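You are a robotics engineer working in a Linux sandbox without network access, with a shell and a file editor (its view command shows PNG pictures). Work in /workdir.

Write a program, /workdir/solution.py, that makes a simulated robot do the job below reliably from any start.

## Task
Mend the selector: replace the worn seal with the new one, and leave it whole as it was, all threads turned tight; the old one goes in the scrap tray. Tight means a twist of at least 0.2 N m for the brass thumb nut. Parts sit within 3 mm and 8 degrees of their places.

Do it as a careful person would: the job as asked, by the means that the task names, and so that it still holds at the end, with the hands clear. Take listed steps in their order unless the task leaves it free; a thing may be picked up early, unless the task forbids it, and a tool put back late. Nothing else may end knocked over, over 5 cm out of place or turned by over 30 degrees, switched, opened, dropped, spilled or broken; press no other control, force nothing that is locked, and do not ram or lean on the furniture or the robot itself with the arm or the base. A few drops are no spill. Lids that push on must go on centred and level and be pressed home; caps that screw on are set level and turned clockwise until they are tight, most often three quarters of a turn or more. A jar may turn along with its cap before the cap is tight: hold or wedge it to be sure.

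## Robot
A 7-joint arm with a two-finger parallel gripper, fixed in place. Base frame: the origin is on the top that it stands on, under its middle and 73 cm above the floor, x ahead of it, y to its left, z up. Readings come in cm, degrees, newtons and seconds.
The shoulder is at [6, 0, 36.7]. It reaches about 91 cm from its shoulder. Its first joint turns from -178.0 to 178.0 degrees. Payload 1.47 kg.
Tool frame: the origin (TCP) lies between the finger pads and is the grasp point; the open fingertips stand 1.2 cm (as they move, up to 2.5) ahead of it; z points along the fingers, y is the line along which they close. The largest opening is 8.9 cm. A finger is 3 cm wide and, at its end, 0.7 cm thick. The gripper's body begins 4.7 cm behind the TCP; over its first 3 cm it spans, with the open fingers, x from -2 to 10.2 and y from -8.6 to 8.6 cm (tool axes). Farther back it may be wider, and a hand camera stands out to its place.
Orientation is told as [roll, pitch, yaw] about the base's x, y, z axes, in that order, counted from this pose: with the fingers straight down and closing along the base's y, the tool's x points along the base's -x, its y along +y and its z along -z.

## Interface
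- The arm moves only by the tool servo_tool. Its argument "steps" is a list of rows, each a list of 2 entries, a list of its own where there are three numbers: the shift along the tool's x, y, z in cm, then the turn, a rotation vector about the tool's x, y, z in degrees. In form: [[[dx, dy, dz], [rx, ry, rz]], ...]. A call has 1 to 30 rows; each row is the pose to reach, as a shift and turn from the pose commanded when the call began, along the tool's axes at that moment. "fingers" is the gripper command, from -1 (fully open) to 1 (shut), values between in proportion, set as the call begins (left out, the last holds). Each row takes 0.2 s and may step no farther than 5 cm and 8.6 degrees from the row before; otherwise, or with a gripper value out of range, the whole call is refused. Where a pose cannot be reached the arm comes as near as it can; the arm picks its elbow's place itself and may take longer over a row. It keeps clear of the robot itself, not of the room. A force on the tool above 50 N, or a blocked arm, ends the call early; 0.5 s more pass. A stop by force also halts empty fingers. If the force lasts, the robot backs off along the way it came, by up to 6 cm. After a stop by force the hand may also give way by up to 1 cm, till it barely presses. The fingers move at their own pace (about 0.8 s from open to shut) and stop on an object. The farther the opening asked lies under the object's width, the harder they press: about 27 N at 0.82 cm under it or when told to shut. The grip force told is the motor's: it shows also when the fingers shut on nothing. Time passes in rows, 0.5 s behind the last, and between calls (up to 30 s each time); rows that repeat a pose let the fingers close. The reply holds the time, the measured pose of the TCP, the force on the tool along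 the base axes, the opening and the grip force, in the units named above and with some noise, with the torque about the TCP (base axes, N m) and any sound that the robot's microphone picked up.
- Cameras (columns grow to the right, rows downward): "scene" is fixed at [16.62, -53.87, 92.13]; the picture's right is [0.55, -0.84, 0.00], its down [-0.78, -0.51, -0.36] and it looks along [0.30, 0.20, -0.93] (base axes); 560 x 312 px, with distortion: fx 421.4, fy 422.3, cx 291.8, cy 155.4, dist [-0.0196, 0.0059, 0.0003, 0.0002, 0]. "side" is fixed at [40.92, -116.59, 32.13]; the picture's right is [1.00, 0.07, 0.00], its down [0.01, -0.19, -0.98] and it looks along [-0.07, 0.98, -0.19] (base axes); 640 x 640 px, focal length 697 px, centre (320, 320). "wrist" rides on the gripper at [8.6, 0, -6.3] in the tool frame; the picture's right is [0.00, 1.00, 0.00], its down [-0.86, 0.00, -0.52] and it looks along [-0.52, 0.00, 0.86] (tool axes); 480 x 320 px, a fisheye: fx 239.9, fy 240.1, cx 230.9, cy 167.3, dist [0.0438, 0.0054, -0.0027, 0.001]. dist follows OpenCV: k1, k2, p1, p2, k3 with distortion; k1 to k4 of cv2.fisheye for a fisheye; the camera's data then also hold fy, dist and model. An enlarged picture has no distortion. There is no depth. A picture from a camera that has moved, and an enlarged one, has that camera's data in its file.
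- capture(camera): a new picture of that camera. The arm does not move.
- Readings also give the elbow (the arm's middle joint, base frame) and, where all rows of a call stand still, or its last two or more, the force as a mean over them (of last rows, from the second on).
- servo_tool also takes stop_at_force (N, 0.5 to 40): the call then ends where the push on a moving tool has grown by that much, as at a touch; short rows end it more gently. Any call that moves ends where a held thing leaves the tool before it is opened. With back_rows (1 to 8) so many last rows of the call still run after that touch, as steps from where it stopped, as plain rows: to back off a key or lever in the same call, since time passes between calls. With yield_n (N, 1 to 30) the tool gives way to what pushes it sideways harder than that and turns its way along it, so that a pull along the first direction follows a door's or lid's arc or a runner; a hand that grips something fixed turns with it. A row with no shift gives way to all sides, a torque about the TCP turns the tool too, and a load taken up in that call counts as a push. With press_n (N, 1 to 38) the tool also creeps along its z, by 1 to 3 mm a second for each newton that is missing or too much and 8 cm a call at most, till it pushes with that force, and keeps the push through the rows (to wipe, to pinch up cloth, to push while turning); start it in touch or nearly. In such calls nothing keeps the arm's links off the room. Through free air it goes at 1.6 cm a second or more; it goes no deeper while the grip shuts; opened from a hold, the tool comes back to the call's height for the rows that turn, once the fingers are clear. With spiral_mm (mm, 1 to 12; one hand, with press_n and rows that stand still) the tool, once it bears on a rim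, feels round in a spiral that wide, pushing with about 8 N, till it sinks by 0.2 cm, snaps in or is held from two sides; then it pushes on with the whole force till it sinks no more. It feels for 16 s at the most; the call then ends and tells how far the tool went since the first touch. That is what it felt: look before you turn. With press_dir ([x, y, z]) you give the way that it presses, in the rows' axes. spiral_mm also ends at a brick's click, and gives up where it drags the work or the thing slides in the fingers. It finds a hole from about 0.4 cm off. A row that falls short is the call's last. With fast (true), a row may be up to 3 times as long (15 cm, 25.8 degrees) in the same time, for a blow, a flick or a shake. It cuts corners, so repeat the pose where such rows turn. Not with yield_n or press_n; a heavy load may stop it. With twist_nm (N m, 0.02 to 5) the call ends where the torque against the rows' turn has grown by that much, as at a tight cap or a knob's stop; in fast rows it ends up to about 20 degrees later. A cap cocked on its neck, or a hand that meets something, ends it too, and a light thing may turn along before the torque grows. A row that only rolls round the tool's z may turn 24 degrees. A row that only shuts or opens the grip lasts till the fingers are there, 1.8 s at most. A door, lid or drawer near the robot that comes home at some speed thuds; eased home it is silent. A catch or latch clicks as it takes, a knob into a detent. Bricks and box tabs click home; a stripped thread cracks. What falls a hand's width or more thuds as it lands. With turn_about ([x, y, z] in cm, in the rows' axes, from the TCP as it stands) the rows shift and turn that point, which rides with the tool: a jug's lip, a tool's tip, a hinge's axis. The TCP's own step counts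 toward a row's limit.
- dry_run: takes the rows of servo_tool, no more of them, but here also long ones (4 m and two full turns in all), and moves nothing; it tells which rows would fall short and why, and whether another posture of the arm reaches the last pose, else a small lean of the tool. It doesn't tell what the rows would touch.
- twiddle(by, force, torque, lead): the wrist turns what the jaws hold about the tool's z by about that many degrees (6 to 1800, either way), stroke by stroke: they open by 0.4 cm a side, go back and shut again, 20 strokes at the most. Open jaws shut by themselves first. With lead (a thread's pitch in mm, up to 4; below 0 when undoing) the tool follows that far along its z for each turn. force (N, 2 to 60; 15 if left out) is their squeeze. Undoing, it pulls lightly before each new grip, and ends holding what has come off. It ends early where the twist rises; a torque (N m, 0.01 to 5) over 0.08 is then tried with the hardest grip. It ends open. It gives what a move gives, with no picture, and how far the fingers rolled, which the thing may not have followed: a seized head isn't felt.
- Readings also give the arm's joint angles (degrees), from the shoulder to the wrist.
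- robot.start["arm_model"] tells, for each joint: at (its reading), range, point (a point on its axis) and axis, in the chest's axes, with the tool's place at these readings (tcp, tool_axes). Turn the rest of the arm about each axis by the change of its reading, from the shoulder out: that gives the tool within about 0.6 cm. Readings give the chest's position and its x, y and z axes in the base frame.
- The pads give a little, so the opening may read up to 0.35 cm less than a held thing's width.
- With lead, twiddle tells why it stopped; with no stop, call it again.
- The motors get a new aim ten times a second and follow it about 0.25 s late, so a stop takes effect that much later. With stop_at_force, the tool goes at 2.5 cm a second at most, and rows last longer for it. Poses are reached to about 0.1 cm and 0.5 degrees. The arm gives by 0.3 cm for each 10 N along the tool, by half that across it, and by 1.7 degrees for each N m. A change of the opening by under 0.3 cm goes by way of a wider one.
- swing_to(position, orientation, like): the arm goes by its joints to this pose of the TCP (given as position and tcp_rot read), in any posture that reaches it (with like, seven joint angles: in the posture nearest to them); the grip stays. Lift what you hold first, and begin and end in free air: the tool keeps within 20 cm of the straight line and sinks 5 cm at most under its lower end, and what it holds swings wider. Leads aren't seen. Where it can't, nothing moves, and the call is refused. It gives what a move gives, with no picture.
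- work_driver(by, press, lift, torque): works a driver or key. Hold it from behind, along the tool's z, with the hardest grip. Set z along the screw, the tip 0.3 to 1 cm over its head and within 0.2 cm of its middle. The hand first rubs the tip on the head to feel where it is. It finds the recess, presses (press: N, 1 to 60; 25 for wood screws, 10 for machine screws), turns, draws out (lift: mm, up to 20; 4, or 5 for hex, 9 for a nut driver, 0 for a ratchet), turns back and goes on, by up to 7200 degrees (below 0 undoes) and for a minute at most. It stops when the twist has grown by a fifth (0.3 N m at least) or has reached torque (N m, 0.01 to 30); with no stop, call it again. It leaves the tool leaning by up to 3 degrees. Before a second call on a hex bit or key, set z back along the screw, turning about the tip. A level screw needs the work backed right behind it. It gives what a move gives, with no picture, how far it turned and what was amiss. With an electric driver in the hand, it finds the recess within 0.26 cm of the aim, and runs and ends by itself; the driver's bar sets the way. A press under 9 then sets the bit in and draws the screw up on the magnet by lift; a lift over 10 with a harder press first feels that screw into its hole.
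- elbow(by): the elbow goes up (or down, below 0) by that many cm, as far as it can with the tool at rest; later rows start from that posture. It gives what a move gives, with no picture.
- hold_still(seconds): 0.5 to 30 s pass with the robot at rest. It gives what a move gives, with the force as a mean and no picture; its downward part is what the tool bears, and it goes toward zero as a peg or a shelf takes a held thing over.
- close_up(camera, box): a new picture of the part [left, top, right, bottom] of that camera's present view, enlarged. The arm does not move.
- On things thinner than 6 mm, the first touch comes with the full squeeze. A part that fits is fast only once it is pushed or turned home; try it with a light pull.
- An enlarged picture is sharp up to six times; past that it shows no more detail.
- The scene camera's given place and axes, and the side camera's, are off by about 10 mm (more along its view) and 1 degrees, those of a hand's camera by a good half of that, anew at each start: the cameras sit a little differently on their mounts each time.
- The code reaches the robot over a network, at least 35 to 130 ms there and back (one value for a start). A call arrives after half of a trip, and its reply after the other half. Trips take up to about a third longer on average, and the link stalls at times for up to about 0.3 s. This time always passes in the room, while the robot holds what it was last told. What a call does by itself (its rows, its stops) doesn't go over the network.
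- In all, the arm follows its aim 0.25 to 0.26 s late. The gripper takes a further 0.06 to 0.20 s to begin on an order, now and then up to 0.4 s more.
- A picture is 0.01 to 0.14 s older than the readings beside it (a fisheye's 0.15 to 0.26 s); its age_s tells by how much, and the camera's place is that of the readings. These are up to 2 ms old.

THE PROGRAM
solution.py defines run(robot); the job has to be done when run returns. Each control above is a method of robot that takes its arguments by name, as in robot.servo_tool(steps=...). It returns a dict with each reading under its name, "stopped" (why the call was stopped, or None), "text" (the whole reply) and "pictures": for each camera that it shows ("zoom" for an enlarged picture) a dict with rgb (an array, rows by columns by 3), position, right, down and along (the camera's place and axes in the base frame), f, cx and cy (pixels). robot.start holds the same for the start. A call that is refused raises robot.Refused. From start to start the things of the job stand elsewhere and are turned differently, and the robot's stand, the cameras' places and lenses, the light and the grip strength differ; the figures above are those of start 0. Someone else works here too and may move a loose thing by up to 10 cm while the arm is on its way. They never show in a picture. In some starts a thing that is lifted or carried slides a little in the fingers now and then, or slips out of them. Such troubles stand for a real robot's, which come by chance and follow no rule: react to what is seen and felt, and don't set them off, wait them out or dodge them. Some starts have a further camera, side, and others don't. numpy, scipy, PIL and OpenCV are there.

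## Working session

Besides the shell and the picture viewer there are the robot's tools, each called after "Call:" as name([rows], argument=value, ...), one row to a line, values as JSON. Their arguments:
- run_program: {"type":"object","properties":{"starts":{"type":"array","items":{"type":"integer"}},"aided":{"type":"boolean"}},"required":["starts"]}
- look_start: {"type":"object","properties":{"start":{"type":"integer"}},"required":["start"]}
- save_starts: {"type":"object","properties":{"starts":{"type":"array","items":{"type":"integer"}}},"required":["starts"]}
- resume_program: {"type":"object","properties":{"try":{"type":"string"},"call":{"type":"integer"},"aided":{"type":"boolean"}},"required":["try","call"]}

Start 0 reads:
time: 0.0
position: [12.03, -51.04, 37.25]
tcp_rot: [0.0, 0.0, 0.0]
wrist_force: [0.9, -0.1, 0.8]
moment: [0.02, -0.01, -0.01]
finger_gap: 8.88
gripper_force: 0.0
joint angles: [-80.4, 7.1, -3.1, 100.9, 0.4, 72.1, 96.4]
elbow: [7.15, -8.64, 65.0]
chest position: [0.0, 0.0, 36.7]
chest axes: [[1.0, 0.0, 0.0], [0.0, 1.0, 0.0], [0.0, 0.0, 1.0]]
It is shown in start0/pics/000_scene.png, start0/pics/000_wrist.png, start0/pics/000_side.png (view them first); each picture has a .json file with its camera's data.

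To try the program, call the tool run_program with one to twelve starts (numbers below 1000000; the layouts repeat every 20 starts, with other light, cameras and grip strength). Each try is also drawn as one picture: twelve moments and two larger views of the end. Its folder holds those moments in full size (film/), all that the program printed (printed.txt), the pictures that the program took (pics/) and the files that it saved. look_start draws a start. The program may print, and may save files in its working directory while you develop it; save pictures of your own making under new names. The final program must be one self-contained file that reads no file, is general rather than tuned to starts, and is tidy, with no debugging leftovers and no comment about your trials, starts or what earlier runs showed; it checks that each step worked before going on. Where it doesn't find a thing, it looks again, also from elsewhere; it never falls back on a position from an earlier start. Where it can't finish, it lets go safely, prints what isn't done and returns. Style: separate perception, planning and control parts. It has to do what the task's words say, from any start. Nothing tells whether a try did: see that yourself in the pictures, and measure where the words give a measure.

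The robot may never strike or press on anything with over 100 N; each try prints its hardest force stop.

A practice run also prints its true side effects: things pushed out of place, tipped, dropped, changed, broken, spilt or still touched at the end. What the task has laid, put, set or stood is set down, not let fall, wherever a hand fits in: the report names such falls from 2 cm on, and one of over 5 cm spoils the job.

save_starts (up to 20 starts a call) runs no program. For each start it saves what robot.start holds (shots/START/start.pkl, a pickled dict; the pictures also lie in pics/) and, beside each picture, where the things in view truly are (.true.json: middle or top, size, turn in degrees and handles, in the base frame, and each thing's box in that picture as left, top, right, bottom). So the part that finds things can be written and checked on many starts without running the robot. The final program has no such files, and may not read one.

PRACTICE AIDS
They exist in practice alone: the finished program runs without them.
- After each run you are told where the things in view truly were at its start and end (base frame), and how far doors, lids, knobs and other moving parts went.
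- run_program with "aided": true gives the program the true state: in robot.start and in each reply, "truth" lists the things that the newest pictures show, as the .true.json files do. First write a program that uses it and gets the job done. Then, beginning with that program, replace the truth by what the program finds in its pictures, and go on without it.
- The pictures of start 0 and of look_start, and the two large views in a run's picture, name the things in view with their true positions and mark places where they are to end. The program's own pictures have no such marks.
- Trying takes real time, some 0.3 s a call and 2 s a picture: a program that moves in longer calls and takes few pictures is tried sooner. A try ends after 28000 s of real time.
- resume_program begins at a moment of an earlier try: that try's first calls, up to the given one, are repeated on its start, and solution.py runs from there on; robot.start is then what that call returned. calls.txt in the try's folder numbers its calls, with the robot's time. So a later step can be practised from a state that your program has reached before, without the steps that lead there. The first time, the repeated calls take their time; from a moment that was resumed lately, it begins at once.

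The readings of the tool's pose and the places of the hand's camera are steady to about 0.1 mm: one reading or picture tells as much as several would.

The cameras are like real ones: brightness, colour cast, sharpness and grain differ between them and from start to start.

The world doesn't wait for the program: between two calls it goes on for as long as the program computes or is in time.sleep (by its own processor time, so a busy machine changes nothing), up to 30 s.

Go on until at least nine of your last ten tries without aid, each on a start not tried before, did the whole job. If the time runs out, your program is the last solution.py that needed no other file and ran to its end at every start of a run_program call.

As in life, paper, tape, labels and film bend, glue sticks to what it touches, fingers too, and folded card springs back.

```bash
cd /workdir; ls -laR . | head -50; cat start0/pics/*.json; nproc; free -g; python3 -V; pip list 2>/dev/null
```

```text
.:
total 16
drwxr-xr-x  4 agent agent 4096 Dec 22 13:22 .
drwxr-xr-x 22 root  root  4096 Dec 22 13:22 ..
drwxr-xr-x  2 agent agent 4096 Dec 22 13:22 pics
drwxr-xr-x  3 agent agent 4096 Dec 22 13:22 start0

./pics:
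total 8
drwxr-xr-x 2 agent agent 4096 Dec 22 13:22 .
drwxr-xr-x 4 agent agent 4096 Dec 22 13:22 ..

./start0:
total 12
drwxr-xr-x 3 agent agent 4096 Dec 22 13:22 .
drwxr-xr-x 4 agent agent 4096 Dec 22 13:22 ..
drwxr-xr-x 2 agent agent 4096 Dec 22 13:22 pics

./start0/pics:
total 944
drwxr-xr-x 2 agent agent   4096 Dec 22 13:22 .
drwxr-xr-x 3 agent agent   4096 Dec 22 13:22 ..
-rw-r--r-- 1 agent agent    274 Jan  1  1970 000_scene.json
-rw-r--r-- 1 agent agent 224260 Jan  1  1970 000_scene.png
-rw-r--r-- 1 agent agent    195 Jan  1  1970 000_side.json
-rw-r--r-- 1 agent agent 511602 Jan  1  1970 000_side.png
-rw-r--r-- 1 agent agent    267 Jan  1  1970 000_wrist.json
-rw-r--r-- 1 agent agent 208212 Jan  1  1970 000_wrist.png
{"position": [16.62, -53.87, 92.13], "right": [0.5499, -0.8353, 0.0], "down": [-0.7785, -0.5125, -0.3623], "along": [0.3026, 0.1992, -0.9321], "f": 421.4, "cx": 291.8, "cy": 155.4, "fy": 422.3, "dist": [-0.0196, 0.0059, 0.0003, 0.0002, 0], "model": "radial", "age_s": 0.085}{"position": [40.92, -116.59, 32.13], "right": [0.9978, 0.0667, 0.0], "down": [0.0126, -0.1885, -0.982], "along": [-0.0655, 0.9798, -0.1889], "f": 697.3, "cx": 320.0, "cy": 320.0, "age_s": 0.079}{"position": [3.34, -51.14, 43.7], "right": [-0.0006, 1.0, 0.0013], "down": [0.8558, -0.0001, 0.5172], "along": [0.5172, 0.0014, -0.8558], "f": 239.9, "cx": 230.9, "cy": 167.3, "fy": 240.1, "dist": [0.0438, 0.0054, -0.0027, 0.001], "model": "fisheye", "age_s": 0.178}2
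               total        used        free      shared  buff/cache   available
Mem:               3           0           3           0           0           3
Swap:              0           0           0
Python 3.13.15
```

View /workdir/start0/pics/000_scene.png

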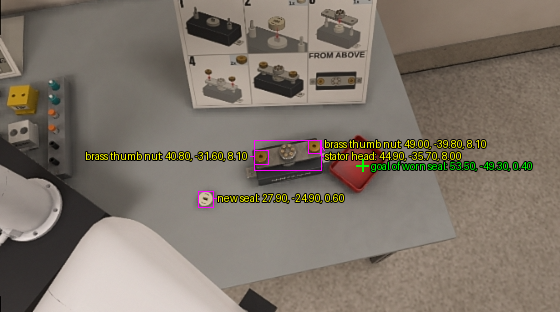

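View /workdir/start0/pics/000_wrist.png

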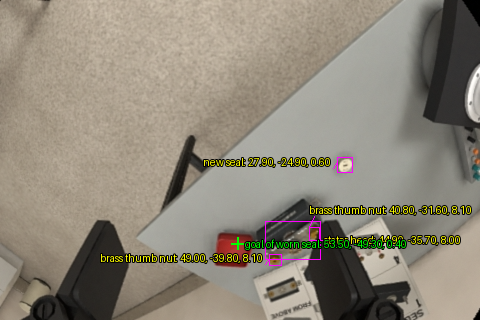

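View /workdir/start0/pics/000_side.png

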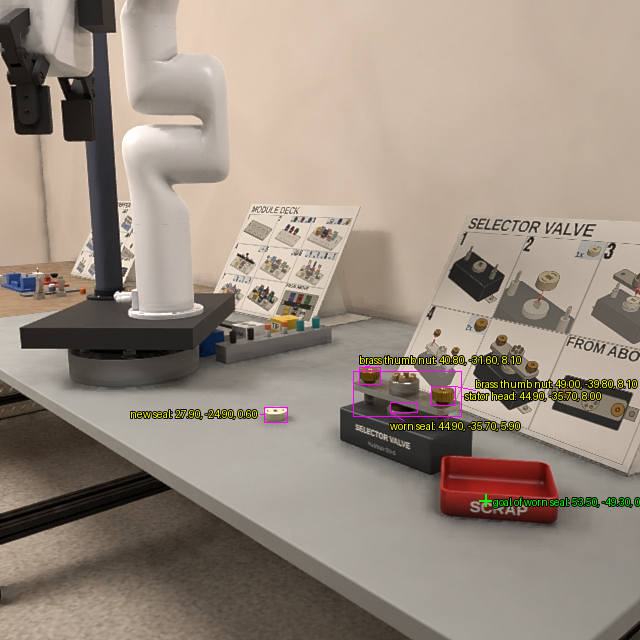

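Call:
save_starts(starts=[0,1,2,3,4,5,6,7,8,9,10,11,12,13,14,15,16,17,18,19])

```text
shots/0: start.pkl, pics/000_scene.true.json, pics/000_wrist.true.json, pics/000_side.true.json
shots/1: start.pkl, pics/000_scene.true.json, pics/000_wrist.true.json, pics/000_side.true.json
shots/2: start.pkl, pics/000_scene.true.json, pics/000_wrist.true.json, pics/000_side.true.json
shots/3: start.pkl, pics/000_scene.true.json, pics/000_wrist.true.json, pics/000_side.true.json
shots/4: start.pkl, pics/000_scene.true.json, pics/000_wrist.true.json, pics/000_side.true.json
shots/5: start.pkl, pics/000_scene.true.json, pics/000_wrist.true.json, pics/000_side.true.json
shots/6: start.pkl, pics/000_scene.true.json, pics/000_wrist.true.json, pics/000_side.true.json
shots/7: start.pkl, pics/000_scene.true.json, pics/000_wrist.true.json, pics/000_side.true.json
shots/8: start.pkl, pics/000_scene.true.json, pics/000_wrist.true.json, pics/000_side.true.json
shots/9: start.pkl, pics/000_scene.true.json, pics/000_wrist.true.json, pics/000_side.true.json
shots/10: start.pkl, pics/000_scene.true.json, pics/000_wrist.true.json, pics/000_side.true.json
shots/11: start.pkl, pics/000_scene.true.json, pics/000_wrist.true.json, pics/000_side.true.json
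shots/12: start.pkl, pics/000_scene.true.json, pics/000_wrist.true.json, pics/000_side.true.json
shots/13: start.pkl, pics/000_scene.true.json, pics/000_wrist.true.json, pics/000_side.true.json
shots/14: start.pkl, pics/000_scene.true.json, pics/000_wrist.true.json, pics/000_side.true.json
shots/15: start.pkl, pics/000_scene.true.json, pics/000_wrist.true.json, pics/000_side.true.json
shots/16: start.pkl, pics/000_scene.true.json, pics/000_wrist.true.json, pics/000_side.true.json
shots/17: start.pkl, pics/000_scene.true.json, pics/000_wrist.true.json, pics/000_side.true.json
shots/18: start.pkl, pics/000_scene.true.json, pics/000_wrist.true.json, pics/000_side.true.json
shots/19: start.pkl, pics/000_scene.true.json, pics/000_wrist.true.json, pics/000_side.true.json
```

```bash
cd /workdir; ls -R shots | head -40; ls pics | head; cat shots/0/*.true.json shots/0/pics/*.true.json; python3 -c "import cv2,scipy,numpy;print(cv2.__version__,scipy.__version__,numpy.__version__)"; python3 -c "import torch"; python3 -c "import matplotlib"; python3 -c "import sklearn"; which gcc
```

```text
shots:
0
1
10
11
12
13
14
15
16
17
18
19
2
3
4
5
6
7
8
9

shots/0:
pics
start.pkl

shots/0/pics:
000_scene.json
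000_scene.png
000_scene.true.json
000_side.json
000_side.png
000_side.true.json
000_wrist.json
000_wrist.png
000_wrist.true.json

shots/1:
pics
start.pkl
{"time_s": 0.0, "things": [{"name": "new seal", "centre": [27.9, -24.9, 0.6], "size": [3.2, 3.2, 1.2], "yaw": 105.0, "tilt": 0, "foot_top_z": [0.0, 1.2], "box": [198, 191, 213, 207]}, {"name": "stator head", "centre": [44.9, -35.7, 8.0], "size": [14.4, 4.0, 3.0], "yaw": -45.0, "tilt": 0, "foot_top_z": [6.5, 9.5], "box": [254, 140, 321, 170]}, {"name": "brass thumb nut", "centre": [40.8, -31.6, 8.1], "size": [2.5, 2.5, 1.6], "yaw": -45.0, "tilt": 0, "foot_top_z": [7.3, 8.9], "box": [254, 150, 268, 164]}, {"name": "brass thumb nut", "centre": [49.0, -39.8, 8.1], "size": [2.5, 2.5, 1.6], "yaw": -45.0, "tilt": 0, "foot_top_z": [7.3, 8.9], "box": [308, 140, 320, 153]}, {"name": "worn seal", "centre": [44.9, -35.7, 5.9], "size": [3.2, 3.2, 1.2], "yaw": -45.0, "tilt": 0, "foot_top_z": [5.3, 6.5]}, {"name": "scrap tray", "top": [53.5, -49.3, 0.4], "size": [10.0, 8.0], "yaw": -7.0}]}{"time_s": 0.0, "things": [{"name": "new seal", "centre": [27.9, -24.9, 0.6], "size": [3.2, 3.2, 1.2], "yaw": 105.0, "tilt": 0, "foot_top_z": [0.0, 1.2], "box": [264, 407, 287, 422]}, {"name": "stator head", "centre": [44.9, -35.7, 8.0], "size": [14.4, 4.0, 3.0], "yaw": -45.0, "tilt": 0, "foot_top_z": [6.5, 9.5], "box": [353, 371, 461, 416]}, {"name": "brass thumb nut", "centre": [40.8, -31.6, 8.1], "size": [2.5, 2.5, 1.6], "yaw": -45.0, "tilt": 0, "foot_top_z": [7.3, 8.9], "box": [359, 367, 380, 384]}, {"name": "brass thumb nut", "centre": [49.0, -39.8, 8.1], "size": [2.5, 2.5, 1.6], "yaw": -45.0, "tilt": 0, "foot_top_z": [7.3, 8.9], "box": [431, 386, 455, 405]}, {"name": "worn seal", "centre": [44.9, -35.7, 5.9], "size": [3.2, 3.2, 1.2], "yaw": -45.0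, "tilt": 0, "foot_top_z": [5.3, 6.5], "box": [390, 402, 417, 412]}, {"name": "scrap tray", "top": [53.5, -49.3, 0.4], "size": [10.0, 8.0], "yaw": -7.0}]}{"time_s": 0.0, "things": [{"name": "new seal", "centre": [27.9, -24.9, 0.6], "size": [3.2, 3.2, 1.2], "yaw": 105.0, "tilt": 0, "foot_top_z": [0.0, 1.2], "box": [337, 157, 352, 172]}, {"name": "stator head", "centre": [44.9, -35.7, 8.0], "size": [14.4, 4.0, 3.0], "yaw": -45.0, "tilt": 0, "foot_top_z": [6.5, 9.5], "box": [265, 221, 320, 259]}, {"name": "brass thumb nut", "centre": [40.8, -31.6, 8.1], "size": [2.5, 2.5, 1.6], "yaw": -45.0, "tilt": 0, "foot_top_z": [7.3, 8.9], "box": [309, 227, 319, 240]}, {"name": "brass thumb nut", "centre": [49.0, -39.8, 8.1], "size": [2.5, 2.5, 1.6], "yaw": -45.0, "tilt": 0, "foot_top_z": [7.3, 8.9], "box": [269, 254, 281, 265]}, {"name": "worn seal", "centre": [44.9, -35.7, 5.9], "size": [3.2, 3.2, 1.2], "yaw": -45.0, "tilt": 0, "foot_top_z": [5.3, 6.5]}, {"name": "scrap tray", "top": [53.5, -49.3, 0.4], "size": [10.0, 8.0], "yaw": -7.0}]}4.12.0 1.16.1 2.3.5cat: 'shots/0/*.true.json': No such file or directory
Traceback (most recent call last):
  File "<string>", line 1, in <module>
    import torch
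ModuleNotFoundError: No module named 'torch'
Traceback (most recent call last):
  File "<string>", line 1, in <module>
    import matplotlib
ModuleNotFoundError: No module named 'matplotlib'
Traceback (most recent call last):
  File "<string>", line 1, in <module>
    import sklearn
ModuleNotFoundError: No module named 'sklearn'
which: no gcc in (/usr/local/sbin:/usr/local/bin:/usr/sbin:/usr/bin:/sbin:/bin)
```

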